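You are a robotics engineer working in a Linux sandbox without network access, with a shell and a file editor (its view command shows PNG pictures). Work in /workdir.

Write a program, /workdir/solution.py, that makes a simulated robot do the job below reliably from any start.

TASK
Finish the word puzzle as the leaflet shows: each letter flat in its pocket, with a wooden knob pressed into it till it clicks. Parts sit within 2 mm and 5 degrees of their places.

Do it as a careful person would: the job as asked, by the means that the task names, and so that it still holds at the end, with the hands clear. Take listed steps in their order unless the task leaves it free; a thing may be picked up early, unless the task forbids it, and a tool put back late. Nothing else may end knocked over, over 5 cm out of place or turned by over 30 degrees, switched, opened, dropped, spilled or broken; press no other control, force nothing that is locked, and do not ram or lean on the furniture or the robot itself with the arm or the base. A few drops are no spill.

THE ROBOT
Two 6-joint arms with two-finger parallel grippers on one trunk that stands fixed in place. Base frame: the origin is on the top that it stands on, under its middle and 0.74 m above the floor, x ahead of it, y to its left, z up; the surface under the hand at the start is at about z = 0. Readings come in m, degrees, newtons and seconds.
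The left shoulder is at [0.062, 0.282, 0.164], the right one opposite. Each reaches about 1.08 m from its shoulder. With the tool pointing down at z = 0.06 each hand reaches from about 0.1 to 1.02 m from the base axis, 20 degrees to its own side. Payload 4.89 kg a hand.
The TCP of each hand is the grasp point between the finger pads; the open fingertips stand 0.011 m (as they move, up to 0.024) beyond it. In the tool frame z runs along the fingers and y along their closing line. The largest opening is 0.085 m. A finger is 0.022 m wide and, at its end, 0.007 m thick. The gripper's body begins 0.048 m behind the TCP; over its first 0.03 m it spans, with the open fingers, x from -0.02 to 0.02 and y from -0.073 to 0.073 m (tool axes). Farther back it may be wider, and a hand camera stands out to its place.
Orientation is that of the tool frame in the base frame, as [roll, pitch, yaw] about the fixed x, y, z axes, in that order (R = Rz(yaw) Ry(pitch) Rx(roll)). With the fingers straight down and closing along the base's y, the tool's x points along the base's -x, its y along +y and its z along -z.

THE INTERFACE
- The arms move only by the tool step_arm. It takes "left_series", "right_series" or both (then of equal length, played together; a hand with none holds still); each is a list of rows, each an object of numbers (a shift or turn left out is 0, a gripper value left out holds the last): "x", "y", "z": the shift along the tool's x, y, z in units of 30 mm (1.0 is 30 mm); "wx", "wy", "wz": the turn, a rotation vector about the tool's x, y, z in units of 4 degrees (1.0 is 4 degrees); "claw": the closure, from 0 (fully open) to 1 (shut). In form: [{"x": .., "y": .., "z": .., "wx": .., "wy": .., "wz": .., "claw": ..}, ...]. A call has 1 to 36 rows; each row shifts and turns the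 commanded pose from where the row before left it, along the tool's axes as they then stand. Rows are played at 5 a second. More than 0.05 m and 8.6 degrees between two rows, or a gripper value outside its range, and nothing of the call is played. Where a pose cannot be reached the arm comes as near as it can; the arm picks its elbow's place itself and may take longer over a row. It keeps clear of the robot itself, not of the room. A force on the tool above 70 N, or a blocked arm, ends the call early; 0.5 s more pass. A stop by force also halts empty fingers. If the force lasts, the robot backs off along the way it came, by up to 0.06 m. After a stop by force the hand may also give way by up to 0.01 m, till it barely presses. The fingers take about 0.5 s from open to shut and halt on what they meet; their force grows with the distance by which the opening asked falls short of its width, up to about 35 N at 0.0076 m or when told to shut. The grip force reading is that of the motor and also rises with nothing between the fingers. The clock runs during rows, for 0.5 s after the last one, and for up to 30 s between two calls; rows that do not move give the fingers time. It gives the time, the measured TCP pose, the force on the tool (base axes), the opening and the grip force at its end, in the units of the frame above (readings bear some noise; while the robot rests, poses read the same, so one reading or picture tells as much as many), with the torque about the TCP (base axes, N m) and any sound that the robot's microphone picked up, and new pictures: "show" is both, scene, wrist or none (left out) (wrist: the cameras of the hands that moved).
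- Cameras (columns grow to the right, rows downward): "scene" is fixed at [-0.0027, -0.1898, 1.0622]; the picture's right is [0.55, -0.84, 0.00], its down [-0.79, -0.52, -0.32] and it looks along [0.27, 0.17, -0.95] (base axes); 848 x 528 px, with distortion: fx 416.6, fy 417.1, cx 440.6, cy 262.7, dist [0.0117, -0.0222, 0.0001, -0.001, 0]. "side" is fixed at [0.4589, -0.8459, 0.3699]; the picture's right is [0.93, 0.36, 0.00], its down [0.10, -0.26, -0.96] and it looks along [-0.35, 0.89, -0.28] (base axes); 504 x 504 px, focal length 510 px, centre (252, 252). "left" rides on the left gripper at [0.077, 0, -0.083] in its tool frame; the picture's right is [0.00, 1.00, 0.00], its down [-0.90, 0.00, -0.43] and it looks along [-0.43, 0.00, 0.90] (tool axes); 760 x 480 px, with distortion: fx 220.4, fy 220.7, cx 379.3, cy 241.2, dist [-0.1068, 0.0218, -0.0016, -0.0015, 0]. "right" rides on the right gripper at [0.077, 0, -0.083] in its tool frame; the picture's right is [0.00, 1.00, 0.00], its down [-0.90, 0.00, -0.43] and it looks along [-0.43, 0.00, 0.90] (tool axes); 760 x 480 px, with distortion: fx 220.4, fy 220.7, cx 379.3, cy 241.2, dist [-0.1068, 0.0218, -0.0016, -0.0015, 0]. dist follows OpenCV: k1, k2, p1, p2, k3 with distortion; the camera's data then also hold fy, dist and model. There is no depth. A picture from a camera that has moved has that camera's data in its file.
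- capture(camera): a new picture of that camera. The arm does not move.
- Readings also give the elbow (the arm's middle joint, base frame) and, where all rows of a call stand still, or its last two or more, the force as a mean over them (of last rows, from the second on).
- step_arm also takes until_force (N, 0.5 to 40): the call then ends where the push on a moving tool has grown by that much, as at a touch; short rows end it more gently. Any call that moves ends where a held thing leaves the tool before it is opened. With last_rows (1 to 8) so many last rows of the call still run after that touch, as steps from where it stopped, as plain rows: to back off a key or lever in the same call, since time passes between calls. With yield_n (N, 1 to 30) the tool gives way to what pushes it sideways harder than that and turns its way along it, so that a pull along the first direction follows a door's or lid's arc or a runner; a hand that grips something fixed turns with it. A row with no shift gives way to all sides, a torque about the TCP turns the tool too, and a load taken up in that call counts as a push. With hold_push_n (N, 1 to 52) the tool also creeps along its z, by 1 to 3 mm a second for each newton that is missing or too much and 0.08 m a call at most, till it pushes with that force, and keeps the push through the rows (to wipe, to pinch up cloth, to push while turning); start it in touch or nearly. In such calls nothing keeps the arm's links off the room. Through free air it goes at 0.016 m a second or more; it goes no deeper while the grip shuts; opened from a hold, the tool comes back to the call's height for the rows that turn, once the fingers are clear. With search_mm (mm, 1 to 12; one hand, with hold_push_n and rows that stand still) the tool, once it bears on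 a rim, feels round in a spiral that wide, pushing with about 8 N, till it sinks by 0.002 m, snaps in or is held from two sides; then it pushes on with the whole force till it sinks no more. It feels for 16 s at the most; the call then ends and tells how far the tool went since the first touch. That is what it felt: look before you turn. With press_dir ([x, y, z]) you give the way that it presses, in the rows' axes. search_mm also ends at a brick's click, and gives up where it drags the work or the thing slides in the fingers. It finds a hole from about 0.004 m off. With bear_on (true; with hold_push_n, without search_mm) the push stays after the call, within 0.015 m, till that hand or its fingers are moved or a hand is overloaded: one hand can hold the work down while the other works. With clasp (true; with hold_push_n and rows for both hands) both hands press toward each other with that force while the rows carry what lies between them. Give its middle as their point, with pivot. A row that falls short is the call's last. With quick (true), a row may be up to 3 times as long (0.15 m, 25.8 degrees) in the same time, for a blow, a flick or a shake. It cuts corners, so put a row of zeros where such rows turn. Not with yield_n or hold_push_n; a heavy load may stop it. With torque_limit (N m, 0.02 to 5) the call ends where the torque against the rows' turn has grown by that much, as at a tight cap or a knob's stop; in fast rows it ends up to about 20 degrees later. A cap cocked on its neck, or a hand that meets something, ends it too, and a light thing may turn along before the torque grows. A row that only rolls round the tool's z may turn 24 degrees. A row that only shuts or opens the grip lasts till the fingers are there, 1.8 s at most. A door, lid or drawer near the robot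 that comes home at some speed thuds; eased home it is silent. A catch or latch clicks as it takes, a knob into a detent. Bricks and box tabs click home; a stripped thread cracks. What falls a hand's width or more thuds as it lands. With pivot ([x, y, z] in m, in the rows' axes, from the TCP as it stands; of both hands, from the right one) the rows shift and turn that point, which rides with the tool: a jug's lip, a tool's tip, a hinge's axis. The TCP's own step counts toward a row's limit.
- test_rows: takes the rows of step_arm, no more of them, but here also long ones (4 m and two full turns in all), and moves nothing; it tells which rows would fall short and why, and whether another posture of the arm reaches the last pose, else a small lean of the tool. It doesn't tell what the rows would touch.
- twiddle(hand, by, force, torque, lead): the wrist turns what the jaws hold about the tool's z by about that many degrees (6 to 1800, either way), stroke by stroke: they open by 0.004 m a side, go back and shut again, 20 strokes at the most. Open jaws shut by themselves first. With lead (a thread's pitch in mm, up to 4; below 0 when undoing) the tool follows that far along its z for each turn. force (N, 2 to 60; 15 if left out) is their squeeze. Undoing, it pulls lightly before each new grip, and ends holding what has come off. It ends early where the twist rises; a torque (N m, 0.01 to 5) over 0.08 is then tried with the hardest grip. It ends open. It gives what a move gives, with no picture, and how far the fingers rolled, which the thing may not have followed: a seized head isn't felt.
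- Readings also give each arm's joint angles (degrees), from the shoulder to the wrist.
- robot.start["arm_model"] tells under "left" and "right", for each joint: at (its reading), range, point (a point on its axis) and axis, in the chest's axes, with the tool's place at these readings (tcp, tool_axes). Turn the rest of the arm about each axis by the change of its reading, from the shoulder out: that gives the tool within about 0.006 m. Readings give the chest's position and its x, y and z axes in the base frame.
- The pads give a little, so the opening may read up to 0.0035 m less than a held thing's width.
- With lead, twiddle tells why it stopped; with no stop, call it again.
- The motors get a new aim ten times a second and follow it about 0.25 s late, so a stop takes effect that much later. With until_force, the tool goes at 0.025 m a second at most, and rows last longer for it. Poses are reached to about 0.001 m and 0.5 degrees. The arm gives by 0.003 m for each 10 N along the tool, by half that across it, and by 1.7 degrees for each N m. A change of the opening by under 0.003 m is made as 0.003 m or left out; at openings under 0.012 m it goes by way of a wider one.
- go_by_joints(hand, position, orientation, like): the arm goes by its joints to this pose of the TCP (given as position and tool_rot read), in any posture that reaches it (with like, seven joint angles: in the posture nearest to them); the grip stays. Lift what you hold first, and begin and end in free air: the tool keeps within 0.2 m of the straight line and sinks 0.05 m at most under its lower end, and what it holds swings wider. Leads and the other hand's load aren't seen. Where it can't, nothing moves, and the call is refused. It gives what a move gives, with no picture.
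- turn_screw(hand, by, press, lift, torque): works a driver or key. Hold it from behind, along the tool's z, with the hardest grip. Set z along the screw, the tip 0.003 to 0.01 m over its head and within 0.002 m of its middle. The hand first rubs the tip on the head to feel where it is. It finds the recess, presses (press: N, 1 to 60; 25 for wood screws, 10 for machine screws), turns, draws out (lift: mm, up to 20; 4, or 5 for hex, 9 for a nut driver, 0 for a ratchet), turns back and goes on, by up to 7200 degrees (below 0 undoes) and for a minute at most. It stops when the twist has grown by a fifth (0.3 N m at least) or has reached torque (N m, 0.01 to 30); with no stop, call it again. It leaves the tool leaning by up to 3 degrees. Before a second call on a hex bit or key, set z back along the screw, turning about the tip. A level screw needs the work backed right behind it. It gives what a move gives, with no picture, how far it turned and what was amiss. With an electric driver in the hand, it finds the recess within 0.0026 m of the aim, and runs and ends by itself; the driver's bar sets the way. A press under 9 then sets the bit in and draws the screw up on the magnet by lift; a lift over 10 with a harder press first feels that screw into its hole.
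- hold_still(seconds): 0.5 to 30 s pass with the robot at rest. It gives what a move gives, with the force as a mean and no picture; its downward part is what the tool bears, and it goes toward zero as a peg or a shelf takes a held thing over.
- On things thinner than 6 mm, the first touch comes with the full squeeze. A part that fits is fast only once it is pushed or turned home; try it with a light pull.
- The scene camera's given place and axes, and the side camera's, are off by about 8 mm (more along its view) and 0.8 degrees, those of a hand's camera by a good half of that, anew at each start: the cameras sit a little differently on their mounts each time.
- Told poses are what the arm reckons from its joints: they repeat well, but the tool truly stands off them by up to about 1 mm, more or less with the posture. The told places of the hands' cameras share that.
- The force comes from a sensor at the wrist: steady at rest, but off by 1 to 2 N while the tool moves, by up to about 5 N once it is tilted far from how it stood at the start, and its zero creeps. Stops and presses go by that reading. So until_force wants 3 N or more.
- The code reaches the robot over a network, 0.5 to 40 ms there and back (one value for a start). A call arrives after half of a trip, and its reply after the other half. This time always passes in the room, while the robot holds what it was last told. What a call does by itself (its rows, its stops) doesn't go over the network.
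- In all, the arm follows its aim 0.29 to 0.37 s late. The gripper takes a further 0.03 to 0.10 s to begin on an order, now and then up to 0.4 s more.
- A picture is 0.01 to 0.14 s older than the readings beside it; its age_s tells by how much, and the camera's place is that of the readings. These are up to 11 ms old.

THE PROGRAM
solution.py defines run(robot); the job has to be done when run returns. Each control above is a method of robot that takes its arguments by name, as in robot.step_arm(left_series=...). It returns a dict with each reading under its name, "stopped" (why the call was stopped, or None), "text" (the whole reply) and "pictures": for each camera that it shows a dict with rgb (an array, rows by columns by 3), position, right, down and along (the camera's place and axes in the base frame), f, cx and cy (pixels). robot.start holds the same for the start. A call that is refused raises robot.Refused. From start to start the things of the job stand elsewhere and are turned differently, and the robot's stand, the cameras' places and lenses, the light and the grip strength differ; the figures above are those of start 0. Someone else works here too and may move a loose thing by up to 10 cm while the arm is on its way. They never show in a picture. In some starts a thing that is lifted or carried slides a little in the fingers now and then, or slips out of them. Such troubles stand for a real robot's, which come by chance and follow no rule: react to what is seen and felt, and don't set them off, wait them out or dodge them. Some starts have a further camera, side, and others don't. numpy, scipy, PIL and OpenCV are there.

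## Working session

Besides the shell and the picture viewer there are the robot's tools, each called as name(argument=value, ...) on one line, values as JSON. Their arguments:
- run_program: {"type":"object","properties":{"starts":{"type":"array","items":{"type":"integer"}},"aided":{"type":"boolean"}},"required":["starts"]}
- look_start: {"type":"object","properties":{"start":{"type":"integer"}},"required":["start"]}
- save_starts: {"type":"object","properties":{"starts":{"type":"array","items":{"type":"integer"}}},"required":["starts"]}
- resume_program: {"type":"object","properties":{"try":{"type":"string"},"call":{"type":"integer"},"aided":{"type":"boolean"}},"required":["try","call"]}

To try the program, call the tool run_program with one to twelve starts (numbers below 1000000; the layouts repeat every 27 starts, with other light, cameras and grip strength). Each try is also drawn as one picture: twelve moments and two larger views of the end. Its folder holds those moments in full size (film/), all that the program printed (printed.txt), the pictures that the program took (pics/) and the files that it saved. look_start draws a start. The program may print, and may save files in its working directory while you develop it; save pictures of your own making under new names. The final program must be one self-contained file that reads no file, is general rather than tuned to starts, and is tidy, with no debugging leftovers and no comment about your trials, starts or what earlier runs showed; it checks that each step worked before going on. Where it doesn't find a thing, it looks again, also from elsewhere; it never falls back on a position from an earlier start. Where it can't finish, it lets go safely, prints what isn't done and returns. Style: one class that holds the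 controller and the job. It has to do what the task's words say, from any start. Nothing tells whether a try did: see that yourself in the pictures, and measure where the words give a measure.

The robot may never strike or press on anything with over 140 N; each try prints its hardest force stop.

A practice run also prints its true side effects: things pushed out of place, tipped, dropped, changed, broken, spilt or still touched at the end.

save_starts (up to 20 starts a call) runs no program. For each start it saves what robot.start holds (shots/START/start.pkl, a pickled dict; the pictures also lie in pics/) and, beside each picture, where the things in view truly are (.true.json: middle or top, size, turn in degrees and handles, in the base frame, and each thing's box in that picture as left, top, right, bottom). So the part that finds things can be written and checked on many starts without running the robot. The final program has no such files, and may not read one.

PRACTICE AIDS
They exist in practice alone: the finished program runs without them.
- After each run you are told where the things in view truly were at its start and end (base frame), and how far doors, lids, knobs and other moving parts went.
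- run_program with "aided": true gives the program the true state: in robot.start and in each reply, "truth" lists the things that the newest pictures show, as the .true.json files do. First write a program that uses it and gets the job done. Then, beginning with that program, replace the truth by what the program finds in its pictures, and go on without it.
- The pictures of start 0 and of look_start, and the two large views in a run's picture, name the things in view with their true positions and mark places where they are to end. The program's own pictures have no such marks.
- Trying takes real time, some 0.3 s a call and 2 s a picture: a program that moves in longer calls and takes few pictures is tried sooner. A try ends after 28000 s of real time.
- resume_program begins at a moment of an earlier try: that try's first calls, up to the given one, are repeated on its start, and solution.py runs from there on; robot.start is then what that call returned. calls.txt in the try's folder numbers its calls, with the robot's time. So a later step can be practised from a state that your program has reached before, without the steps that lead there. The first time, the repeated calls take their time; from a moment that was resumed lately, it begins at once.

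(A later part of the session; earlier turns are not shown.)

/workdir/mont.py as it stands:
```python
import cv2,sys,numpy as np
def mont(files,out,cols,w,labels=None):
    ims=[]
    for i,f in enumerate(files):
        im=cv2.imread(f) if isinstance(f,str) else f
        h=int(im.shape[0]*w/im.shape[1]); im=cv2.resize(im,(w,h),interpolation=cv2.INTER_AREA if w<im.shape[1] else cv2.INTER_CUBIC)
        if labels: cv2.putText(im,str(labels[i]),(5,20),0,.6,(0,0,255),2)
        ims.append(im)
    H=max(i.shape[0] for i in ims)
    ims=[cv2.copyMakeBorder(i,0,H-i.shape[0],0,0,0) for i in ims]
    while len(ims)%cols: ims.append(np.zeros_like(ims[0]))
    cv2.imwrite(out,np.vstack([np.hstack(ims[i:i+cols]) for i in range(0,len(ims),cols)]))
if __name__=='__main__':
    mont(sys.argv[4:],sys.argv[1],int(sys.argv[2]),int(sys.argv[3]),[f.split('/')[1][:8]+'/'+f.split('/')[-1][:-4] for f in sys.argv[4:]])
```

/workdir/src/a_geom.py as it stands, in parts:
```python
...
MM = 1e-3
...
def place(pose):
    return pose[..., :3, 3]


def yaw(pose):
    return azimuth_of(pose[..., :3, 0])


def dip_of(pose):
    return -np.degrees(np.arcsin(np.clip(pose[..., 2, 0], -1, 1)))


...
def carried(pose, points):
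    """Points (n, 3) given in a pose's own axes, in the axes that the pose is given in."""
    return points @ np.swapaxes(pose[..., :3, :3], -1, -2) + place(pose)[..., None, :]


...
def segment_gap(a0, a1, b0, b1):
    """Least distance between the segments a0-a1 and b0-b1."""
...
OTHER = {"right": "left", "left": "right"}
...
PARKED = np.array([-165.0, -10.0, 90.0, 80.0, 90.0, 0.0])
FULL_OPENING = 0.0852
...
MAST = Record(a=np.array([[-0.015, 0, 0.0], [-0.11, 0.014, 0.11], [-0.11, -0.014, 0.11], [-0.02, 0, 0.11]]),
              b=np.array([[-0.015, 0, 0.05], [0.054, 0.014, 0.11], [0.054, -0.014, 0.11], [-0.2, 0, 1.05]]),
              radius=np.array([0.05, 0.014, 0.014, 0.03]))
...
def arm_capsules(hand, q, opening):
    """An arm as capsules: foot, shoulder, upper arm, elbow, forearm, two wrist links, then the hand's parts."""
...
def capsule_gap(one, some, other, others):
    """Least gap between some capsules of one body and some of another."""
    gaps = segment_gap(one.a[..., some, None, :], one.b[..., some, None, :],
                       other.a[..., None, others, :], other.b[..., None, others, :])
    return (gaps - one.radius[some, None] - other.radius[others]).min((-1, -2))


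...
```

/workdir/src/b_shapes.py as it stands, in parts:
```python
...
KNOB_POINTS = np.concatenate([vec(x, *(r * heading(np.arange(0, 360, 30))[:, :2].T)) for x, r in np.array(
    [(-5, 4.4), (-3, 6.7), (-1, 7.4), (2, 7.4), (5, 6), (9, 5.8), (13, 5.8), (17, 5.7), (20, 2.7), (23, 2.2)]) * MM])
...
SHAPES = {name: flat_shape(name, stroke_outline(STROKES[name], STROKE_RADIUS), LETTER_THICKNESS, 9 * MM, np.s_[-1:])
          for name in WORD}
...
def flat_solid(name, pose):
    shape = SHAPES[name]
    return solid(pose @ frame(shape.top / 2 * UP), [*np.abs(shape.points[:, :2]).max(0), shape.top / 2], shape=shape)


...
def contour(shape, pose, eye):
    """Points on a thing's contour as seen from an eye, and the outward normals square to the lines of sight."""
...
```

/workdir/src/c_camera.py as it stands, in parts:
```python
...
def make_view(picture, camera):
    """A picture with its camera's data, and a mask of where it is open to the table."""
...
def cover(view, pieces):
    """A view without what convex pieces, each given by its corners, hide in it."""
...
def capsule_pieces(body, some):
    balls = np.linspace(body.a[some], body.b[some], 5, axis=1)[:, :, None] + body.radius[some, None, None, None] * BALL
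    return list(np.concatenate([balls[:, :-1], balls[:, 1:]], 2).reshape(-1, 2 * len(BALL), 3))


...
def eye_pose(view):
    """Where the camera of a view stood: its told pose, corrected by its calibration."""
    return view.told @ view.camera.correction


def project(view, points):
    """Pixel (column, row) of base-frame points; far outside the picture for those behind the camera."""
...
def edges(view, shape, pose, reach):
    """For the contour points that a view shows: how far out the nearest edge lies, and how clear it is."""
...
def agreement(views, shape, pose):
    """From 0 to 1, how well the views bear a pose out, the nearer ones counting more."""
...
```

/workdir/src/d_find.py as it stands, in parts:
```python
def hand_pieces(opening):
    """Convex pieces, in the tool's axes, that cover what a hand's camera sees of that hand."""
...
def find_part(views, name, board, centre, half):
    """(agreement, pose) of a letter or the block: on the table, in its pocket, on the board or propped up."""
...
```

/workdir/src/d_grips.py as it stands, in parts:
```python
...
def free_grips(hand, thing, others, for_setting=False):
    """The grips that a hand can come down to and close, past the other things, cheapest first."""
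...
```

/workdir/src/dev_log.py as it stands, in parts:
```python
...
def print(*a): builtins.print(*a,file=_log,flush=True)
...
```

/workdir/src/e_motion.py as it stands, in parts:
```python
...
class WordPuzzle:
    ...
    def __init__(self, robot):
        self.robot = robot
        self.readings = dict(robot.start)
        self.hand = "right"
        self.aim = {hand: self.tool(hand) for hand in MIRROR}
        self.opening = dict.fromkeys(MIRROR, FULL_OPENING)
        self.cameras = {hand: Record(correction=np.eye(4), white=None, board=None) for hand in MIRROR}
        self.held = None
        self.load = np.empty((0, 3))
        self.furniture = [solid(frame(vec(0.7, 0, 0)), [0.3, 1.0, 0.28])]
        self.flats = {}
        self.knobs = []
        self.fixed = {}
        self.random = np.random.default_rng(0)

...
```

```bash
cd /workdir; head -45 runs/014_start3/log.txt | cut -c1-260; echo ......; head -120 runs/014_start2/log.txt | cut -c1-260
```

```text
      agree calibrate 0.97
calibrate right 5 B(216.9,60.6,0.0 y-90.0 d-0.0 r0.0) [ 2.  -1.1  9.  -0.3  0.9  0.3]
scan 11 P(272.2,-145.7,0.0 y-160.1 d0.0 r-0.0) L(74.1,81.4,0.0 y53.1 d0.0 r0.0) A(279.1,281.1,0.0 y115.3 d-0.0 r-0.0) Y(364.2,-172.9,0.0 y81.8 d-0.0 r0.0) block(377.2,63.3,0.0 y-85.4 d-0.0 r-0.0) k[407.9  34.6  10.8]0.49 k[ 167.9 -185.4    7. ]0.49 k[409.9 190
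inspect [ 263.8 -150.7    5.5] v11-13 t59.7
    P(272.1,-146.1,-0.0 y-159.8 d0.0 r0.0)  [err [ 1.1 -0.3 -0.5] tyaw -160.0 tilt 0]
take right P(272.1,-146.1,-0.0 y-159.8 d0.0 r0.0) az-70 lean0 w45.3 open57.3 cost0.4 v14
      agree take 0.91
    lower short 0.2 take
    holds w45.1 [ 0.  -0.6 -0.2 -0.1  0.3 -0.2]
      agree look_in_hand 0.78
      agree look_in_hand 0.81
    in hand v15 w45.1 [-0.7  1.3 -0.1  0.4  0.1  0.9] P(216.6,173.3,54.8 y-89.0 d0.2 r0.2) [err [ 1.8  0.4 -0.8] tyaw -90.0 tilt 0]
    board [0.3 0.  0. ] az-1 lean-0 [223.9 157.7  32.3]
    send {'until_force': 5.0} | stopped in row 5 (right hand): the force on the tool changed by as much as was asked; the commanded pose now lies on the row's line, as far along as t | None [224.7 158.6  33.3] w45.1 [-0.1, -0.7, 0.9] {'left_mean force': [-0.02
    send {'until_force': 5.0} | stopped in row 3 (right hand): the force on the tool changed by as much as was asked; the commanded pose now lies on the row's line, as far along as t | None [224.5 158.3  33.2] w45.1 [0.0, -0.8, 0.5] {'left_mean force': [0.02, 
    lower short 2.9 lay_in
      agree standing_knob 0.00
      agree standing_knob 0.02
inspect [219.3 164.3  11.4] v16-18 t89.5
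    P(217.1,173.8,5.0 y-90.6 d-0.0 r0.0) seated [err [ 2.   0.9 -0.5] tyaw -91.0 tilt 0]
      agree standing_knob 0.10
      agree standing_knob 0.16
inspect [407.9  34.6  10.8] v19-21 t98.0
    P(217.1,173.8,5.0 y-90.6 d-0.0 r0.0) seated [err [ 2.   0.9 -0.5] tyaw -91.0 tilt 0]
    knob(412.5,27.2,8.2 y105.7 d6.4)  [err [ 2.  -0.2  1.2] tyaw 40.0 tilt 83]
Setback at the P: no grip can be had on a part.
      agree standing_knob 0.13
      agree standing_knob 0.16
inspect [410.3  34.9   7.3] v22-24 t104.1
    P(217.1,173.8,5.0 y-90.6 d-0.0 r0.0) seated [err [ 2.   0.9 -0.5] tyaw -91.0 tilt 0]
    knob(412.4,27.3,8.2 y106.1 d6.2)  [err [ 2.  -0.1  1.2] tyaw 40.0 tilt 83]
Setback at the P: no grip can be had on a part.
      agree standing_knob 0.13
      agree standing_knob 0.12
inspect [410.2  34.9   7.3] v25-27 t110.3
    P(217.1,173.8,5.0 y-90.6 d-0.0 r0.0) seated [err [ 2.   0.9 -0.5] tyaw -91.0 tilt 0]
    knob(412.5,27.2,8.5 y106.3 d6.1)  [err [ 2.  -0.2  1.5] tyaw 40.0 tilt 83]
Setback at the P: no grip can be had on a part.
      agree standing_knob 0.13
      agree standing_knob 0.20
inspect [410.3  34.9   7.6] v28-30 t117.4
    P(217.1,173.8,5.0 y-90.6 d-0.0 r0.0) seated [err [ 2.   0.9 -0.5] tyaw -91.0 tilt 0]
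    knob(412.5,27.3,8.0 y105.8 d5.8)  [err [ 2.  -0.1  1.1] tyaw 40.0 tilt 83]
take right knob(412.5,27.3,8.0 y105.8 d5.8) az106 lean52 w15.0 open27.0 cost3.4 v31
      agree take 0.98
......
      agree calibrate 0.98
calibrate right 5 B(214.7,60.9,0.0 y-90.1 d0.0 r0.0) [ 0.5 -5.6  5.9  0.1  0.   0.3]
scan 11 P(43.1,-78.9,0.0 y-77.8 d0.0 r0.0) L(69.8,198.3,0.0 y25.0 d0.0 r-0.0) A(286.3,326.3,0.0 y72.2 d-0.0 r-0.0) Y(376.8,-124.3,0.0 y-6.7 d0.0 r0.0) block(334.7,60.7,0.0 y-90.2 d-0.0 r-0.0) k[ 103.7 -113.1    7. ]0.59 k[363.7 214.9   7. ]0.52 k[397.7 140.9  
    travel failed [ 85.7  -9.8 145.6 135.7  90.  -94.3]
inspect [ 46.9 -87.9   5.5] v11-12 t63.5
    P(42.5,-79.7,-0.0 y-77.4 d0.0 r-0.0)  [err [-0.3  0.8 -0.5] tyaw -77.0 tilt 0]
    knob(97.3,-109.5,7.6 y-56.0 d7.1)  [err [-0.7  1.1  0.5] tyaw -122.0 tilt 83]
take right P(42.5,-79.7,-0.0 y-77.4 d0.0 r-0.0) az-167 lean42 w45.3 open57.3 cost4.2 v13
      agree take 0.94
    lower short -0.5 take
    holds w45.1 [-0.  -0.2  0.4 -0.1  0.   0.2]
      agree look_in_hand 0.93
      agree look_in_hand 0.93
    in hand v14 w45.1 [-1.4 -0.4 -0.1  0.1  0.1  0.5] P(215.3,174.5,55.0 y-89.8 d0.0 r0.5) [err [0.3 1.6 0.5] tyaw -90.0 tilt 0]
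    board [-0.6  0.6 -0. ] az179 lean42 [230.8 158.   33.3]
    send {'until_force': 5.0} | stopped in row 5 (right hand): the force on the tool changed by as much as was asked; the commanded pose now lies on the row's line, as far along as t | None [230.6 158.7  35.3] w45.1 [-0.5, 1.4, 1.6] {'left_mean force': [-0.07,
    send {'until_force': 5.0} | stopped in row 3 (right hand): the force on the tool changed by as much as was asked; the commanded pose now lies on the row's line, as far along as t | None [230.9 158.4  35.2] w45.1 [-0.4, 1.7, 1.8] {'left_mean force': [-0.09,
    lower short 3.9 lay_in
      agree standing_knob 0.01
      agree standing_knob 0.01
inspect [217.5 165.2  12.3] v15-17 t101.9
    P(215.0,174.4,5.0 y-90.4 d0.0 r0.0) seated [err [-0.2  0.5 -0.5] tyaw -90.0 tilt 0]
      agree standing_knob 0.04
      agree standing_knob 0.05
inspect [ 101.7 -116.1    6.6] v18-20 t108.3
    P(215.0,174.4,5.0 y-90.4 d0.0 r0.0) seated [err [-0.2  0.5 -0.5] tyaw -90.0 tilt 0]
    knob(97.5,-108.9,7.7 y-55.9 d7.2)  [err [-0.5  1.7  0.6] tyaw -122.0 tilt 83]
take right knob(97.5,-108.9,7.7 y-55.9 d7.2) az-56 lean0 w15.0 open27.0 cost0.0 v21
      agree take 0.98
    lower short 0.5 take
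    holds w14.3 [ 0.9 -0.  -0.4  0.   0.1 -0.2]
    send {'until_force': 5.0} | stopped in row 13 (right hand): the force on the tool changed by as much as was asked; the commanded pose now lies on the row's line, as far along as  | None [ 229.6 -171.8   26.3] w14.3 [-0.2, 0.2, 0.9] {'left_mean force': [-0.
    send {'until_force': 5.0} | stopped in row 2 (right hand): the force on the tool changed by as much as was asked; the commanded pose now lies on the row's line, as far along as t | None [ 229.7 -171.9   26.3] w14.3 [0.6, 0.5, 1.3] {"right joints allow a tu
    lower short 4.3 set_down
inspect [ 229.8 -180.7    6.3] v22-24 t139.2
    knob(228.6,-173.6,7.4 y-89.5 d7.3)  [err [-1.3  1.5 -0.8] tyaw -156.0 tilt 83]
take right knob(228.6,-173.6,7.4 y-89.5 d7.3) az-89 lean52 w15.0 open27.0 cost3.2 v25
      agree take 0.98
    lower short 0.5 take
    holds w14.8 [ 0.1  0.  -0.6  0.1  0.4 -0.2]
      agree look_in_hand 0.89
      agree look_in_hand 0.89
    in hand v26 w14.8 [ 0.5 -0.4  0.  -0.   0.  -0.4] knob(206.5,174.4,87.3 y-162.9 d89.5) [err [-0.6 -0.6  1.3] tyaw -103.0 tilt 3]
    board [ 0.5 -1.  -0.1] az-90 lean-30 [208.4 157.8  53.6]
    send {'until_force': 5.0} | stopped in row 4 (right hand): the force on the tool changed by as much as was asked; the commanded pose now lies on the row's line, as far along as t | None [208.8 157.7  53.5] w14.8 [2.3, 1.1, 1.0] {"right joints allow a turn 
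    send {'until_force': 5.0} | stopped in row 3 (right hand): the force on the tool changed by as much as was asked; the commanded pose now lies on the row's line, as far along as t | None [208.8 158.2  53. ] w14.8 [2.6, 2.1, 2.0] {'left_mean force': [-0.4, 0
    lower short 3.4 stand_in
    send {'hold_push_n': 12, 'search_mm': 4} | stopped in row 5 (right hand): it sank and bears again, or is held from two sides; the commanded pose is now the measured one | snap [206.4 154.5  48.7] w14.3 [2.2, 1.7, 1.3] {'left_mean force': [-0.4, 0.15, 0.25]
      agree standing_knob 0.95
      agree standing_knob 0.95
inspect [206.5 170.8  26.2] v27-29 t185.0
    P(212.4,173.5,5.0 y-89.5 d0.0 r0.0) seated [err [-0.4  0.6 -0.5] tyaw -90.0 tilt 0]
    knob(205.8,171.3,35.1 y50.3 d86.7)  [err [-0.9  0.7  1.1] tyaw -104.0 tilt 6]
press P
    send {'until_force': 5.0} | stopped in row 5 (right hand): the force on the tool changed by as much as was asked; the commanded pose now lies on the row's line, as far along as t | None [206.1 171.3  63.7] w0.0 [0.6, 0.9, 1.1] {'left_mean force': [-0.4, 0.
    send {'until_force': 5.0} | stopped in row 2 (right hand): the force on the tool changed by as much as was asked; the commanded pose now lies on the row's line, as far along as t | None [206.2 171.7  63.5] w0.0 [-0.1, 1.0, 1.6] {"right joints allow a turn 
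    lower short 4.1 press
    send {'hold_push_n': 22} | None | None [206.6 172.8  61.8] w0.0 [-2.6, -2.3, 22.3] {'left_mean force': [-0.55, 0.21, 0.28], 'right_mean force': [-2.08, -1.31, 18.6], "right joints allow a turn about the tool's z of": [200.0, -140.0]}
    ASTRAY [ 1.  -0.1  9.   0.   0.2 -0. ] [ 63.5  25.8 101.8 127.4  90.2 -26.7]
PRESSED P True 201.6
inspect [ 78.9 195.1   5.5] v30-32 t207.5
    P(212.4,173.5,5.0 y-89.5 d0.0 r0.0) seated [err [-0.4  0.6 -0.5] tyaw -90.0 tilt 0]
    L(70.5,198.0,-0.0 y25.3 d-0.0 r-0.0)  [err [-0.   0.9 -0.5] tyaw 25.0 tilt 0]
take right L(70.5,198.0,-0.0 y25.3 d-0.0 r-0.0) az-65 lean0 w15.5 open27.5 cost0.8 v33
      agree take 0.87
    lower short -0.4 take
    holds w15.7 [0.  0.  0.2 0.5 0.2 0. ]
      agree look_in_hand 0.93
      agree look_in_hand 0.95
    in hand v34 w15.7 [-1.  -2.3  0.   0.2 -0.1  0. ] L(211.5,111.1,56.6 y-89.9 d-0.3 r0.6) [err [-0.6  1.3  0.2] tyaw -90.0 tilt 1]
    board [ 0.1 -0.   0.4] az-180 lean1 [218.3 108.9  34.1]
    send {'until_force': 5.0} | stopped in row 4 (right hand): the force on the tool changed by as much as was asked; the commanded pose now lies on the row's line, as far along as t | None [218.8 109.4  38.9] w15.7 [0.0, 0.5, 0.1] {"right joints allow a turn 
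    send {'until_force': 5.0} | stopped in row 3 (right hand): the force on the tool changed by as much as was asked; the commanded pose now lies on the row's line, as far along as t | None [219.  109.   35.8] w15.7 [0.4, 0.7, 1.2] {"right joints allow a turn 
    send {'until_force': 5.0} | stopped in row 3 (right hand): the force on the tool changed by as much as was asked; the commanded pose now lies on the row's line, as far along as t | None [218.8 109.1  35.8] w15.7 [0.1, 0.6, 0.8] {'left_mean force': [-0.69, 
    lower short 3.7 lay_in
      agree standing_knob 0.04
      agree standing_knob 0.06
inspect [207.8 103.2  12.1] v35-37 t240.3
    L(214.3,109.1,5.0 y-89.8 d0.0 r0.0) seated [err [-0.7  0.2 -0.5] tyaw -90.0 tilt 0]
      agree standing_knob 0.00
      agree standing_knob 0.13
inspect [363.7 214.9   7. ] v38-40 t248.0
    L(214.3,109.1,5.0 y-89.8 d0.0 r0.0) seated [err [-0.7  0.2 -0.5] tyaw -90.0 tilt 0]
    knob(362.1,222.6,7.9 y-69.1 d6.7)  [err [0.2 0.3 0.8] tyaw -136.0 tilt 83]
    knob(399.0,150.1,7.7 y-92.2 d7.8)  [err [-0.3  0.2  0.4] tyaw -26.0 tilt 83]
take right knob(362.1,222.6,7.9 y-69.1 d6.7) az-69 lean52 w15.0 open27.0 cost3.2 v41
      agree take 0.98
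    lower short -0.5 take
    holds w14.3 [ 0.6 -0.   0.7 -0.2 -0.1 -0.2]
      agree look_in_hand 0.79
      agree look_in_hand 0.85
    in hand v42 w14.3 [ 0.7  0.7  0.   0.  -0.1  1.8] knob(206.4,109.4,88.0 y131.6 d87.9) [err [0.2 0.6 1. ] tyaw 30.0 tilt 0]
    board [-0.3 -0.   0.1] az44 lean-32 [217.1 119.8  54. ]
    send {'until_force': 5.0} | stopped in row 4 (right hand): the force on the tool changed by as much as was asked; the commanded pose now lies on the row's line, as far along as t | None [217.3 119.8  53.8] w14.3 [-2.3, 1.0, 1.7] {'left_mean force': [-0.65,
    send {'until_force': 5.0} | stopped in row 3 (right hand): the force on the tool changed by as much as was asked; the commanded pose now lies on the row's line, as far along as t | None [217.4 119.9  53.8] w14.3 [-2.0, 1.2, 1.7] {'left_mean force': [-0.64,
    lower short 3.8 stand_in
    send {'hold_push_n': 12, 'search_mm': 4} | None | None [215.3 123.5  47.9] w14.8 [-1.2, -6.0, 7.5] {'left_mean force': [-0.69, 0.28, 0.32], 'right_mean force': [-2.08, 0.43, 8.14], "right joints allow a turn about the tool's z of": [340.0, 0.0], 'the right
inspect [204.4 112.7  25. ] v43-45 t305.6
    L(213.3,112.2,8.3 y-90.4 d12.6 r-4.2)  [err [-0.4  1.5 -0.4] tyaw -90.0 tilt 0]
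    knob(204.4,112.0,29.1 y113.3 d-82.4)  [err [-1.   2.1 11. ] tyaw 32.0 tilt 5]
take right knob(204.4,112.0,29.1 y113.3 d-82.4) az-60 lean-40 w12.0 open24.0 cost3.6 v46
      agree take 0.47
    ASTRAY [ -9.2  -2.5  -2.2 -24.7   0.1 -23.5] [ 75.1  25.3 129.6 191.3 122.5  27.3]
    ASTRAY [ -9.2  -2.5  -2.2 -24.8   0.1 -23.6] [ 75.1  25.3 129.6 191.3 122.4  27.2]
    ASTRAY [ -9.2  -2.5  -2.2 -24.8   0.1 -23.6] [ 75.1  25.3 129.6 191.3 122.4  27.2]
    ASTRAY [ -9.2  -2.5  -2.2 -24.8   0.1 -23.6] [ 75.1  25.3 129.6 191.3 122.4  27.2]
    ASTRAY [-24.6  -4.2 -14.9 -24.8   0.1 -23.6] [ 75.1  25.3 129.6 191.3 122.4  27.2]
    ASTRAY [-24.6  -4.2 -14.9 -24.8   0.1 -23.6] [ 75.1  25.3 129.6 191.3 122.4  27.2]
    lower short 28.7 take
Setback at the L: the fingers came down on something.
inspect [204.  112.9  37. ] v47-49 t324.3
    L(213.4,112.4,8.9 y-91.9 d14.6 r-8.5)  [err [-0.2  1.6 -0.4] tyaw -90.0 tilt 0]
    knob(204.5,112.4,28.6 y162.2 d-86.9)  [err [-0.9  1.6 10.6] tyaw 32.0 tilt 5]
take right knob(204.5,112.4,28.6 y162.2 d-86.9) az-60 lean-40 w12.0 open24.0 cost3.6 v50
      agree take 0.49
    ASTRAY [ -6.1  -0.8  -3.1 -16.8   0.7 -18.2] [ 75.2  24.2 128.3 185.1 122.8  40.5]
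    ASTRAY [ -6.   -0.8  -3.1 -16.9   0.7 -18.2] [ 75.2  24.2 128.3 185.2 122.7  40.5]
    ASTRAY [ -6.   -0.8  -3.1 -16.9   0.7 -18.2] [ 75.2  24.2 128.3 185.2 122.7  40.5]
    ASTRAY [ -6.   -0.8  -3.1 -16.9   0.7 -18.2] [ 75.2  24.2 128.3 185.2 122.7  40.5]
    ASTRAY [-20.2  -0.4 -17.1 -16.9   0.7 -18.2] [ 75.2  24.2 128.3 185.2 122.7  40.5]
```

```bash
cd /workdir && grep -h "hold_push_n': 12" runs/014_start*/log.txt | cut -c1-700; grep -c . runs/014_start2/log.txt; grep -n -v -e "send {'until" -e agree -e ASTRAY runs/014_start2/log.txt | sed -n 62,150p | cut -c1-170; tail -12 runs/014_start3/log.txt | cut -c1-200
cat > lv.py <<'E'
# view saved pictures of a dev run: lv.py RUN n [n..]
import sys,pickle,cv2,numpy as np
src=''.join(open(f'/workdir/src/{p}.py').read() for p in ('a_geom','b_shapes','c_camera','d_find','d_grips','e_motion','f_job'))
exec(compile(src,'src','exec'))
from mont import mont
np.set_printoptions(precision=2,suppress=True,linewidth=200)
def load(run,n,camera=None):
    d=pickle.load(open(f'/workdir/runs/{run}/v_{n:03d}.pkl','rb')); d['pic']['rgb']=cv2.imdecode(d['pic']['rgb'],1)
    v=make_view(d['pic'],camera or d['camera'])
    pieces=[carried(d['tool'],p) for p in hand_pieces(d['w'])]+capsule_pieces(MAST,np.s_[:])+capsule_pieces(arm_capsules(d['hand'],d['q'],FULL_OPENING),np.s_[:5])+capsule_pieces(arm_capsules(OTHER[d['hand']],PARKED,FULL_OPENING),np.s_[:5])
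    v=cover(v,pieces+[carried(k.pose,KNOB_POINTS) for k in d['fixed'].values()]); v.d=d
    return v
def loads(run,ns):
    V=[load(run,ns[0])]; return V+[load(run,n,V[0].camera) for n in ns[1:]]
def draw(v,items,z=1):
    im=v.d['pic']['rgb'][...,::-1].copy()
    if z!=1: im=cv2.resize(im,None,fx=z,fy=z,interpolation=cv2.INTER_CUBIC)
    for sh,pose in items:
        for u in project(v,contour(sh,pose,place(eye_pose(v)))[0]):
            cv2.circle(im,tuple(np.round((u+.5)*z-.5).astype(int)),0 if z<3 else 1,(255,0,255),-1)
    return im
def crop(v,im,p,r,z=1):
    u,w=((project(v,p)+.5)*z).astype(int); r*=z
    im=cv2.copyMakeBorder(im,r,r,r,r,0); u=np.clip(u,0,im.shape[1]-2*r); w=np.clip(w,0,im.shape[0]-2*r)
    return im[w:w+2*r,u:u+2*r].copy()
if __name__=='__main__':
    run=sys.argv[1]; ns=[int(a) for a in sys.argv[2:] if ',' not in a]; at=[np.array(eval(a))*1e-3 for a in sys.argv[2:] if ',' in a]
    V=loads(run,ns)
    if at:
        r=int(at[0][3]*1e3) if len(at[0])>3 else 80
        mont([crop(v,draw(v,[],3),at[0][:3],r,3) for v in V],'v/a.png',min(len(V),4),420,ns)
    else: mont([draw(v,[]) for v in V],'v/a.png',min(len(V),2),760,ns)
E
python lv.py 014_start2 42 43 44 45 205,110,20,90
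```

```text
    send {'hold_push_n': 12, 'search_mm': 4} | stopped in row 5 (right hand): it sank and bears again, or is held from two sides; the commanded pose is now the measured one | snap [206.4 154.5  48.7] w14.3 [2.2, 1.7, 1.3] {'left_mean force': [-0.4, 0.15, 0.25], 'right_mean force': [1.86, 1.52, 8.24], "right joints allow a turn about the tool's z of": [200.0, -140.0], 'the right tool went since the first touch': [-0.0025, -0.0036, -0.0043], 'stopped in row 5 (right hand)': 'it sank and bears again, or is held from two sides; the commanded pose is now the measured one'}
    send {'hold_push_n': 12, 'search_mm': 4} | None | None [215.3 123.5  47.9] w14.8 [-1.2, -6.0, 7.5] {'left_mean force': [-0.69, 0.28, 0.32], 'right_mean force': [-2.08, 0.43, 8.14], "right joints allow a turn about the tool's z of": [340.0, 0.0], 'the right tool went since the first touch': [-0.0023, 0.0034, -0.0057]}
    send {'hold_push_n': 12, 'search_mm': 4} | None | None [223.2  48.7  49.6] w14.8 [1.2, -2.7, 10.2] {'left_mean force': [-0.42, 0.39, 0.64], 'right_mean force': [-1.77, -0.99, 8.4], "right joints allow a turn about the tool's z of": [10.0, -330.0], 'the right tool went since the first touch': [-0.0048, 0.0014, -0.0043]}
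285
100:    knob(204.4,112.0,29.1 y113.3 d-82.4)  [err [-1.   2.1 11. ] tyaw 32.0 tilt 5]
101:take right knob(204.4,112.0,29.1 y113.3 d-82.4) az-60 lean-40 w12.0 open24.0 cost3.6 v46
109:    lower short 28.7 take
110:Setback at the L: the fingers came down on something.
111:inspect [204.  112.9  37. ] v47-49 t324.3
112:    L(213.4,112.4,8.9 y-91.9 d14.6 r-8.5)  [err [-0.2  1.6 -0.4] tyaw -90.0 tilt 0]
113:    knob(204.5,112.4,28.6 y162.2 d-86.9)  [err [-0.9  1.6 10.6] tyaw 32.0 tilt 5]
114:take right knob(204.5,112.4,28.6 y162.2 d-86.9) az-60 lean-40 w12.0 open24.0 cost3.6 v50
122:    lower short 26.4 take
123:Setback at the L: the fingers came down on something.
126:inspect [204.1 112.5  36.6] v51-53 t342.7
127:    L(213.8,110.2,5.0 y-89.8 d0.0 r0.0) seated [err [-0.2  0.4 -0.5] tyaw -90.0 tilt 0]
128:    knob(204.0,112.3,37.0 y-30.3 d85.4)  [err [-0.4  1.   1. ] tyaw 32.0 tilt 5]
129:press L
132:    lower short 6.0 press
133:    send {'hold_push_n': 22} | None | snap [204.9 113.2  62.2] w0.0 [0.3, -2.0, 21.0] {'left_mean force': [-0.74, 0.31, 0.34], 'right_mean force': [-0.14, -1.7, 17.76
135:PRESSED L True 356.7
136:inspect [292.8 324.    5.5] v54-56 t363.0
137:    L(213.8,110.2,5.0 y-89.8 d0.0 r0.0) seated [err [-0.2 -0.6 -0.5] tyaw -90.0 tilt 0]
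138:    A(287.0,325.6,0.0 y72.1 d-0.0 r-0.0)  [err [ 0.   0.6 -0.5] tyaw 72.0 tilt 0]
139:take right A(287.0,325.6,0.0 y72.1 d-0.0 r-0.0) az5 lean0 w53.9 open65.9 cost0.4 v57
141:    lower short -0.1 take
142:    send {} | stopped in row 5 (right hand): the held thing left the tool; the commanded pose is now the measured one | None [302.5 316.7  75. ] w20.4 [0.3, 0.2, 0.5]
143:    holds w20.4 [-0.2  0.5  0.   0.1  0.4 -0.1]
144:    in hand v58 w0.0 [ 0.  0.  0. -0.  0. -0.] A(287.0,325.6,0.0 y72.1 d-0.0 r-0.0) [err [-7.  -3.4 -0.5] tyaw 87.0 tilt 0]
145:Setback at the A: a part has slipped out.
146:inspect [207.4  29.3  60.2] v59-61 t393.9
148:    travel failed [ 92.3  63.3  11.3  74.6  90.  152.3]
149:scan 7 P(212.4,173.5,5.0 y-89.5 d0.0 r0.0) L(213.8,110.2,5.0 y-89.8 d0.0 r0.0) Y(376.8,-124.3,0.0 y-6.7 d0.0 r0.0) block(334.7,60.7,0.0 y-90.2 d-0.0 r-0.0) A(293.2,32
150:inspect [300.  329.2   5.5] v69-71 t427.8
151:    A(294.3,329.1,0.0 y87.7 d-0.0 r-0.0)  [err [ 0.3  0.1 -0.5] tyaw 87.0 tilt 0]
152:take right A(294.3,329.1,0.0 y87.7 d-0.0 r-0.0) az20 lean0 w53.9 open65.9 cost0.4 v72
154:    lower short 0.3 take
155:    holds w54.0 [-0.1  0.3 -0.4  0.1 -0.4  0. ]
158:    in hand v73 w54.0 [-0.9 -1.   0.   0.2  0.2 -0. ] A(212.9,30.0,56.2 y-89.7 d-0.2 r0.4) [err [-1.1  1.  -0.3] tyaw -90.0 tilt 0]
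159:    board [-0.5 -0.3 -0.6] az-157 lean0 [197.4  31.6  30.8]
162:    lower short 2.9 lay_in
165:inspect [207.4  29.8  11.4] v74-76 t467.1
166:    A(213.9,29.8,5.0 y-90.5 d0.0 r0.0) seated [err [-1.1  0.8 -0.5] tyaw -90.0 tilt 0]
169:inspect [398.7 142.2   6.6] v77-79 t475.9
170:    A(213.9,29.8,5.0 y-90.5 d0.0 r0.0) seated [err [-1.1  0.8 -0.5] tyaw -90.0 tilt 0]
171:    knob(399.1,150.3,8.0 y-92.4 d6.3)  [err [-0.3  0.4  1. ] tyaw -26.0 tilt 83]
172:take right knob(399.1,150.3,8.0 y-92.4 d6.3) az-92 lean52 w15.0 open27.0 cost3.3 v80
174:    lower short -0.0 take
175:    holds w14.3 [-0.3 -0.   0.  -0.1  0.   0. ]
178:    in hand v81 w14.3 [ 1.   0.4  0.   0.  -0.1  1.2] knob(227.5,30.0,88.4 y173.8 d88.8) [err [0.3 0.  0.5] tyaw 105.0 tilt 1]
179:    board [-0.9  0.1 -0.1] az89 lean-32 [228.1  46.5  53.2]
182:    lower short 4.9 stand_in
183:    send {'hold_push_n': 12, 'search_mm': 4} | None | None [223.2  48.7  49.6] w14.8 [1.2, -2.7, 10.2] {'left_mean force': [-0.42, 0.39, 0.64], 'right_mean force': [-
186:inspect [223.7  32.6  27.5] v82-84 t526.5
187:    A(213.1,29.7,5.0 y-90.1 d0.0 r0.0) seated [err [ 0.1  0.7 -0.5] tyaw -90.0 tilt 0]
188:    knob(249.0,-11.1,18.8 y-152.1 d29.4)  [err [-3.   0.2 -1.6] tyaw 101.0 tilt 114]
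189:    knob(206.0,91.0,18.7 y34.8 d-2.0)  [err [  8.3 -14.9  -5. ] tyaw 32.0 tilt 3]
190:inspect [242.8 -14.4  14.9] v85-87 t533.0
191:    knob(251.1,-15.4,19.3 y-177.3 d28.6)  [err [-1.8 -0.8 -1. ] tyaw 101.0 tilt 114]
192:take right knob(251.1,-15.4,19.3 y-177.3 d28.6) az-177 lean0 w15.0 open27.0 cost0.8 v88
194:    lower short 0.2 take
195:    holds w11.2 [ 0.5  0.  -0.2 -0.4 -0.1 -0.1]
198:    lower short 4.6 set_down
199:inspect [ 288.3 -149.8    6.9] v89-91 t563.9
200:    knob(281.4,-148.8,7.9 y-0.1 d7.5)  [err [-0.7  1.2 -0.3] tyaw 92.0 tilt 83]
201:take right knob(281.4,-148.8,7.9 y-0.1 d7.5) az-0 lean52 w15.0 open27.0 cost3.2 v92
203:    lower short 3.3 take
204:Setback at the A: the fingers came down on something.
205:inspect [ 289.3 -148.8    6.8] v93-95 t587.0
206:    knob(280.8,-149.3,7.8 y-0.1 d7.1)  [err [-1.3  0.7 -0.3] tyaw 92.0 tilt 83]
207:take right knob(280.8,-149.3,7.8 y-0.1 d7.1) az-0 lean52 w15.0 open27.0 cost3.1 v96
211:    lower short 7.7 take
212:Setback at the A: the fingers came down on something.
213:inspect [ 288.8 -149.3    6.8] v97-99 t607.3
214:    knob(281.0,-149.3,7.8 y0.1 d6.9)  [err [-1.1  0.7 -0.3] tyaw 92.0 tilt 83]
215:take right knob(281.0,-149.3,7.8 y0.1 d6.9) az0 lean52 w15.0 open27.0 cost3.1 v100
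217:    lower short 7.4 take
218:Setback at the A: the fingers came down on something.
219:inspect [ 289.  -149.3    6.9] v101-103 t623.6
220:    knob(281.0,-149.3,7.9 y0.3 d7.2)  [err [-1.1  0.8 -0.2] tyaw 92.0 tilt 83]
221:take right knob(281.0,-149.3,7.9 y0.3 d7.2) az0 lean52 w15.0 open27.0 cost3.1 v104
223:    lower short 4.8 take
224:Setback at the A: the fingers came down on something.
225:inspect [ 288.9 -149.2    6.9] v105-107 t638.9
226:    knob(280.8,-149.3,7.8 y0.1 d7.1)  [err [-1.3  0.7 -0.3] tyaw 92.0 tilt 83]
227:take right knob(280.8,-149.3,7.8 y0.1 d7.1) az0 lean52 w15.0 open27.0 cost3.1 v108
229:    lower short 5.7 take
230:Setback at the A: the fingers came down on something.
231:inspect [ 288.7 -149.3    6.8] v109-111 t658.7
232:    knob(281.0,-149.2,7.7 y0.0 d6.9)  [err [-1.1  0.8 -0.3] tyaw 92.0 tilt 83]
233:take right knob(281.0,-149.2,7.7 y0.0 d6.9) az0 lean52 w15.0 open27.0 cost3.1 v112
235:    lower short 2.7 take
236:Setback at the A: the fingers came down on something.
    knob(412.6,27.2,8.0 y108.2 d6.0)  [err [ 1.8 -0.3  1.1] tyaw 40.0 tilt 83]
take right knob(392.5,101.1,24.6 y-72.4 d7.0) az108 lean0 w15.0 open27.0 cost0.8 v83
      agree take 0.15
Setback at the P: a part is not where it was.
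inspect [410.1  34.8   7.2] v84-86 t322.5
    knob(412.6,27.3,8.1 y106.8 d6.8)  [err [ 2.  -0.2  1.1] tyaw 40.0 tilt 83]
take right knob(392.5,101.1,24.6 y-72.4 d7.0) az108 lean0 w15.0 open27.0 cost0.8 v87
      agree take 0.06
Setback at the P: a part is not where it was.
inspect [410.3  34.9   7.2] v88-90 t333.1
    knob(412.6,27.1,7.6 y106.4 d6.9)  [err [ 2.1 -0.3  0.5] tyaw 40.0 tilt 83]
Not finished, as too many setbacks at the P. Still to do: P, L, A, Y.
```

View /workdir/v/a.png

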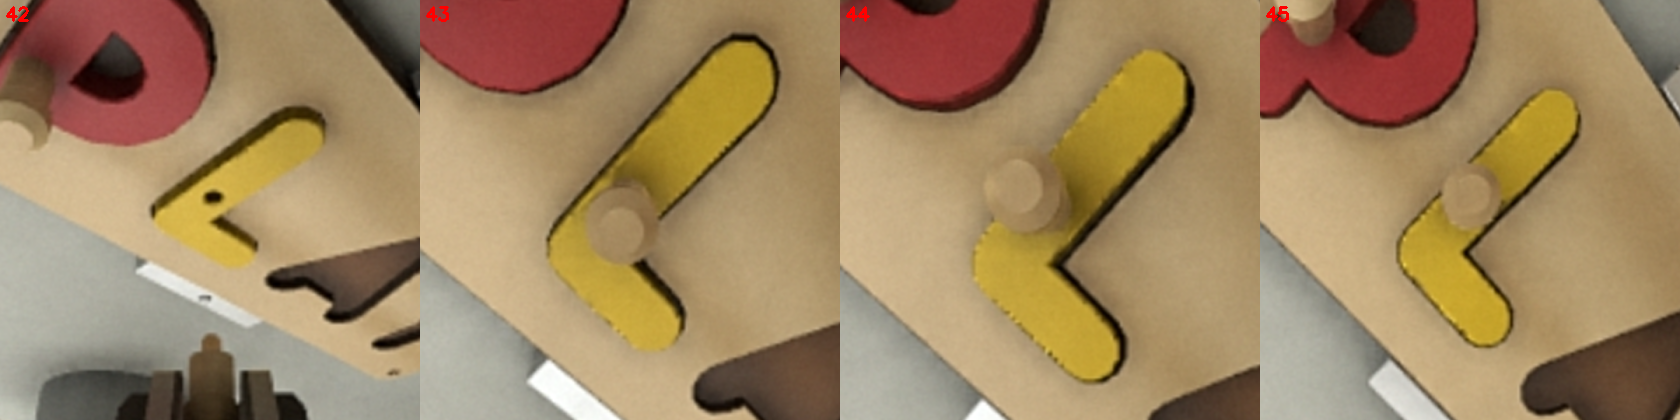

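```bash
cd /workdir && sed -n '199,222p' runs/014_start2/log.txt | sed -e 's/stopped in row \([0-9]*\).*as far along as[^|]*|/row\1/' | cut -c1-130; grep -m1 "send {'until" runs/014_start2/log.txt | cut -c1-900; sed -n '44,75p' runs/014_start3/log.txt | sed -e 's/stopped in row \([0-9]*\).*as far along as[^|]*|/row\1/' | grep -v standing_ | cut -c1-150; python lv.py 014_start3 19 20 21 31 400,60,10,110
```

```text
inspect [ 288.3 -149.8    6.9] v89-91 t563.9
    knob(281.4,-148.8,7.9 y-0.1 d7.5)  [err [-0.7  1.2 -0.3] tyaw 92.0 tilt 83]
take right knob(281.4,-148.8,7.9 y-0.1 d7.5) az-0 lean52 w15.0 open27.0 cost3.2 v92
      agree take 0.98
    lower short 3.3 take
Setback at the A: the fingers came down on something.
inspect [ 289.3 -148.8    6.8] v93-95 t587.0
    knob(280.8,-149.3,7.8 y-0.1 d7.1)  [err [-1.3  0.7 -0.3] tyaw 92.0 tilt 83]
take right knob(280.8,-149.3,7.8 y-0.1 d7.1) az-0 lean52 w15.0 open27.0 cost3.1 v96
      agree take 0.98
    ASTRAY [ 6.   0.2 -4.8  0.  -0.1  0.1] [  56.    37.9  158.4  232.5  130.2 -138.2]
    ASTRAY [ 6.   0.2 -4.8  0.  -0.1  0.1] [  56.    37.9  158.4  232.5  130.2 -138.2]
    lower short 7.7 take
Setback at the A: the fingers came down on something.
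inspect [ 288.8 -149.3    6.8] v97-99 t607.3
    knob(281.0,-149.3,7.8 y0.1 d6.9)  [err [-1.1  0.7 -0.3] tyaw 92.0 tilt 83]
take right knob(281.0,-149.3,7.8 y0.1 d6.9) az0 lean52 w15.0 open27.0 cost3.1 v100
      agree take 0.98
    lower short 7.4 take
Setback at the A: the fingers came down on something.
inspect [ 289.  -149.3    6.9] v101-103 t623.6
    knob(281.0,-149.3,7.9 y0.3 d7.2)  [err [-1.1  0.8 -0.2] tyaw 92.0 tilt 83]
take right knob(281.0,-149.3,7.9 y0.3 d7.2) az0 lean52 w15.0 open27.0 cost3.1 v104
      agree take 0.98
    send {'until_force': 5.0} | stopped in row 5 (right hand): the force on the tool changed by as much as was asked; the commanded pose now lies on the row's line, as far along as t | None [230.6 158.7  35.3] w45.1 [-0.5, 1.4, 1.6] {'left_mean force': [-0.07, 0.16, 0.37], 'right_mean force': [-0.87, -0.82, 7.96], "right joints allow a turn about the tool's z of": [130.0, -210.0], 'stopped in row 5 (right hand)': "the force on the tool changed by as much as was asked; the commanded pose now lies on the row's line, as far along as the tool got"}
take right knob(412.5,27.3,8.0 y105.8 d5.8) az106 lean52 w15.0 open27.0 cost3.4 v31
      agree take 0.98
    send {'until_force': 5.0} | row3 None [416.2  16.2  40.2] w26.8 [1.4, -0.1, 1.7] {"right joints allow a turn about the tool's z of": [80.0, -260.0
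    send {'until_force': 5.0} | row2 None [416.2  16.2  40.2] w26.8 [1.2, 0.3, 1.7] {"right joints allow a turn about the tool's z of": [80.0, -260.0]
    lower short 14.9 take
Setback at the P: the fingers came down on something.
inspect [410.3  35.    7.2] v32-34 t141.5
    knob(412.5,27.1,8.0 y106.1 d6.2)  [err [ 2.1 -0.3  1. ] tyaw 40.0 tilt 83]
take right knob(412.5,27.1,8.0 y106.1 d6.2) az106 lean52 w15.0 open27.0 cost3.3 v35
      agree take 0.98
    send {'until_force': 5.0} | row3 None [415.8  15.4  40.1] w26.8 [1.1, 0.1, 1.5] {"right joints allow a turn about the tool's z of": [80.0, -260.0]
    send {'until_force': 5.0} | row2 None [415.8  15.3  40.2] w26.4 [1.3, -0.1, 1.4] {"right joints allow a turn about the tool's z of": [80.0, -260.0
    lower short 14.9 take
Setback at the P: the fingers came down on something.
inspect [410.3  34.8   7.1] v36-38 t160.8
    knob(412.7,27.2,7.8 y106.3 d7.2)  [err [ 2.2 -0.2  0.7] tyaw 40.0 tilt 83]
take right knob(412.7,27.2,7.8 y106.3 d7.2) az106 lean52 w15.0 open27.0 cost3.2 v39
      agree take 0.98
    send {'until_force': 5.0} | row3 None [416.   15.8  40.3] w27.1 [1.0, -0.6, 1.6] {"right joints allow a turn about the tool's z of": [80.0, -260.0
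    send {'until_force': 5.0} | row3 None [416.   15.8  40.3] w27.1 [1.2, -0.6, 1.8] {"right joints allow a turn about the tool's z of": [80.0, -260.0
    lower short 15.1 take
Setback at the P: the fingers came down on something.
inspect [410.5  34.8   6.8] v40-42 t180.0
    knob(412.6,27.0,7.9 y106.4 d6.7)  [err [ 2.1 -0.4  0.9] tyaw 40.0 tilt 83]
take right knob(412.6,27.0,7.9 y106.4 d6.7) az106 lean52 w15.0 open27.0 cost3.2 v43
      agree take 0.98
    send {'until_force': 5.0} | row3 None [415.6  15.6  40.1] w27.1 [1.0, -0.1, 1.8] {"right joints allow a turn about the tool's z of": [80.0, -260.0
    send {'until_force': 5.0} | row2 None [415.7  15.6  40.1] w27.1 [1.2, 0.0, 1.3] {"right joints allow a turn about the tool's z of": [80.0, -260.0]
    lower short 14.8 take
Setback at the P: the fingers came down on something.
inspect [410.3  34.6   7. ] v44-46 t200.9
    knob(412.7,27.1,7.8 y106.8 d6.6)  [err [ 2.1 -0.4  0.7] tyaw 40.0 tilt 83]
```

View /workdir/v/a.png

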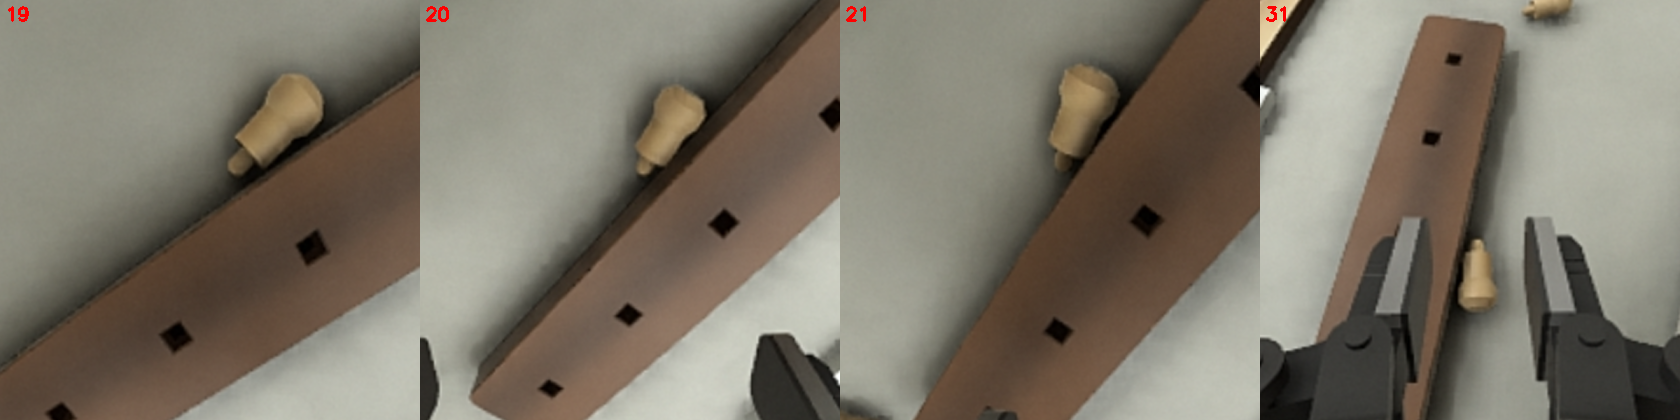

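```bash
cd /workdir && cat > d1.py <<'E'
from lv import *
names='foot shoulder upper elbow fore w1 w2 body cam box knuckle f1 f2'.split()
def pairs(q,w=.027,hand='right'):
    a=arm_capsules(hand,np.array(q),w); G=segment_gap(a.a[:,None],a.b[:,None],a.a[None],a.b[None])-a.radius[:,None]-a.radius[None]
    L=sorted((G[i,j],names[i],names[j]) for i in range(5,13) for j in range(0,5) if not(i<7 and j>2))
    print(q,[f'{n}-{m} {g*1e3:.0f}' for g,n,m in L[:4]],'mast %.0f'%(capsule_gap(a,np.s_[2:],MAST,np.s_[:])*1e3))
if __name__=='__main__':
  pairs([56,37.9,158.4,232.5,130.2,-138.2]); pairs([75.1,25.3,129.6,191.3,122.5,27.3]); pairs([75.2,24.2,128.3,185.1,122.8,40.5])
  for n in (19,22,25,28,31):
    d=load('014_start3',n).d; b=d['flats']['block'].pose; print(n,place(b)*1e3,yaw(b),dip_of(b))
  V=loads('014_start3',[19,20,21]); d=V[0].d; b=d['flats']['block'].pose
  print(agreement(V,SHAPES['block'],b),[edges(v,SHAPES['block'],b,1.5*MM).share for v in V])
  s,p=find_part(V,'block',d['camera'].board,place(b),.13); print(s,place(p)*1e3,yaw(p))
  d=load('014_start3',22).d; k=[k for k in d['knobs'] if k.rank==1][0]
  O=d['furniture']+[flat_solid('block',b)]
  print(len(free_grips('right',k,O).cost),len(free_grips('right',k,O[-1:]).cost),[(place(f.pose)*1e3,yaw(f.pose)) for f in d['furniture']])
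E
python d1.py; sed -n '101,104p' runs/014_start2/log.txt
```

```text
[56, 37.9, 158.4, 232.5, 130.2, -138.2] ['w1-foot 49', 'w2-shoulder 50', 'w2-upper 52', 'body-fore 53'] mast 102
[75.1, 25.3, 129.6, 191.3, 122.5, 27.3] ['body-fore 69', 'knuckle-fore 96', 'cam-fore 100', 'box-fore 120'] mast -1
[75.2, 24.2, 128.3, 185.1, 122.8, 40.5] ['body-fore 68', 'knuckle-fore 94', 'box-fore 112', 'cam-fore 116'] mast -1
19 [377.22  63.35   0.  ] -85.39013429690836 -4.114584114769052e-06
22 [376.93  63.13  -0.  ] 94.62464763057304 7.884595025560124e-05
25 [376.82  63.18  -0.59] 94.65772655876141 0.4132395364175583
28 [377.03  63.12  -0.  ] 94.64881040360727 8.371981028058066e-05
31 [371.08 133.16  -0.  ] -85.11542772667299 2.6470627279577662e-05
0.8649223883178027 [np.float64(1.0), np.float64(1.0), np.float64(0.8954248366013072)]
0.8613852400452907 [376.93  63.13  -0.  ] 94.62711522630933
0 0 [(array([594.45,   1.16, 111.64]), np.float64(-8.0)), (array([300.88, 560.56,  27.5 ]), np.float64(3.0000000000000004)), (array([ 320.88, -439.44,   27.5 ]), np.float64(174.0)), (array([ 560.88, -467.44,   50.  ]), np.float64(177.0)), (array([568.88, 580.56,  50.  ]), np.float64(6.000000000000001))]
take right knob(204.4,112.0,29.1 y113.3 d-82.4) az-60 lean-40 w12.0 open24.0 cost3.6 v46
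      agree take 0.47
    ASTRAY [ -9.2  -2.5  -2.2 -24.7   0.1 -23.5] [ 75.1  25.3 129.6 191.3 122.5  27.3]
    ASTRAY [ -9.2  -2.5  -2.2 -24.8   0.1 -23.6] [ 75.1  25.3 129.6 191.3 122.4  27.2]
```

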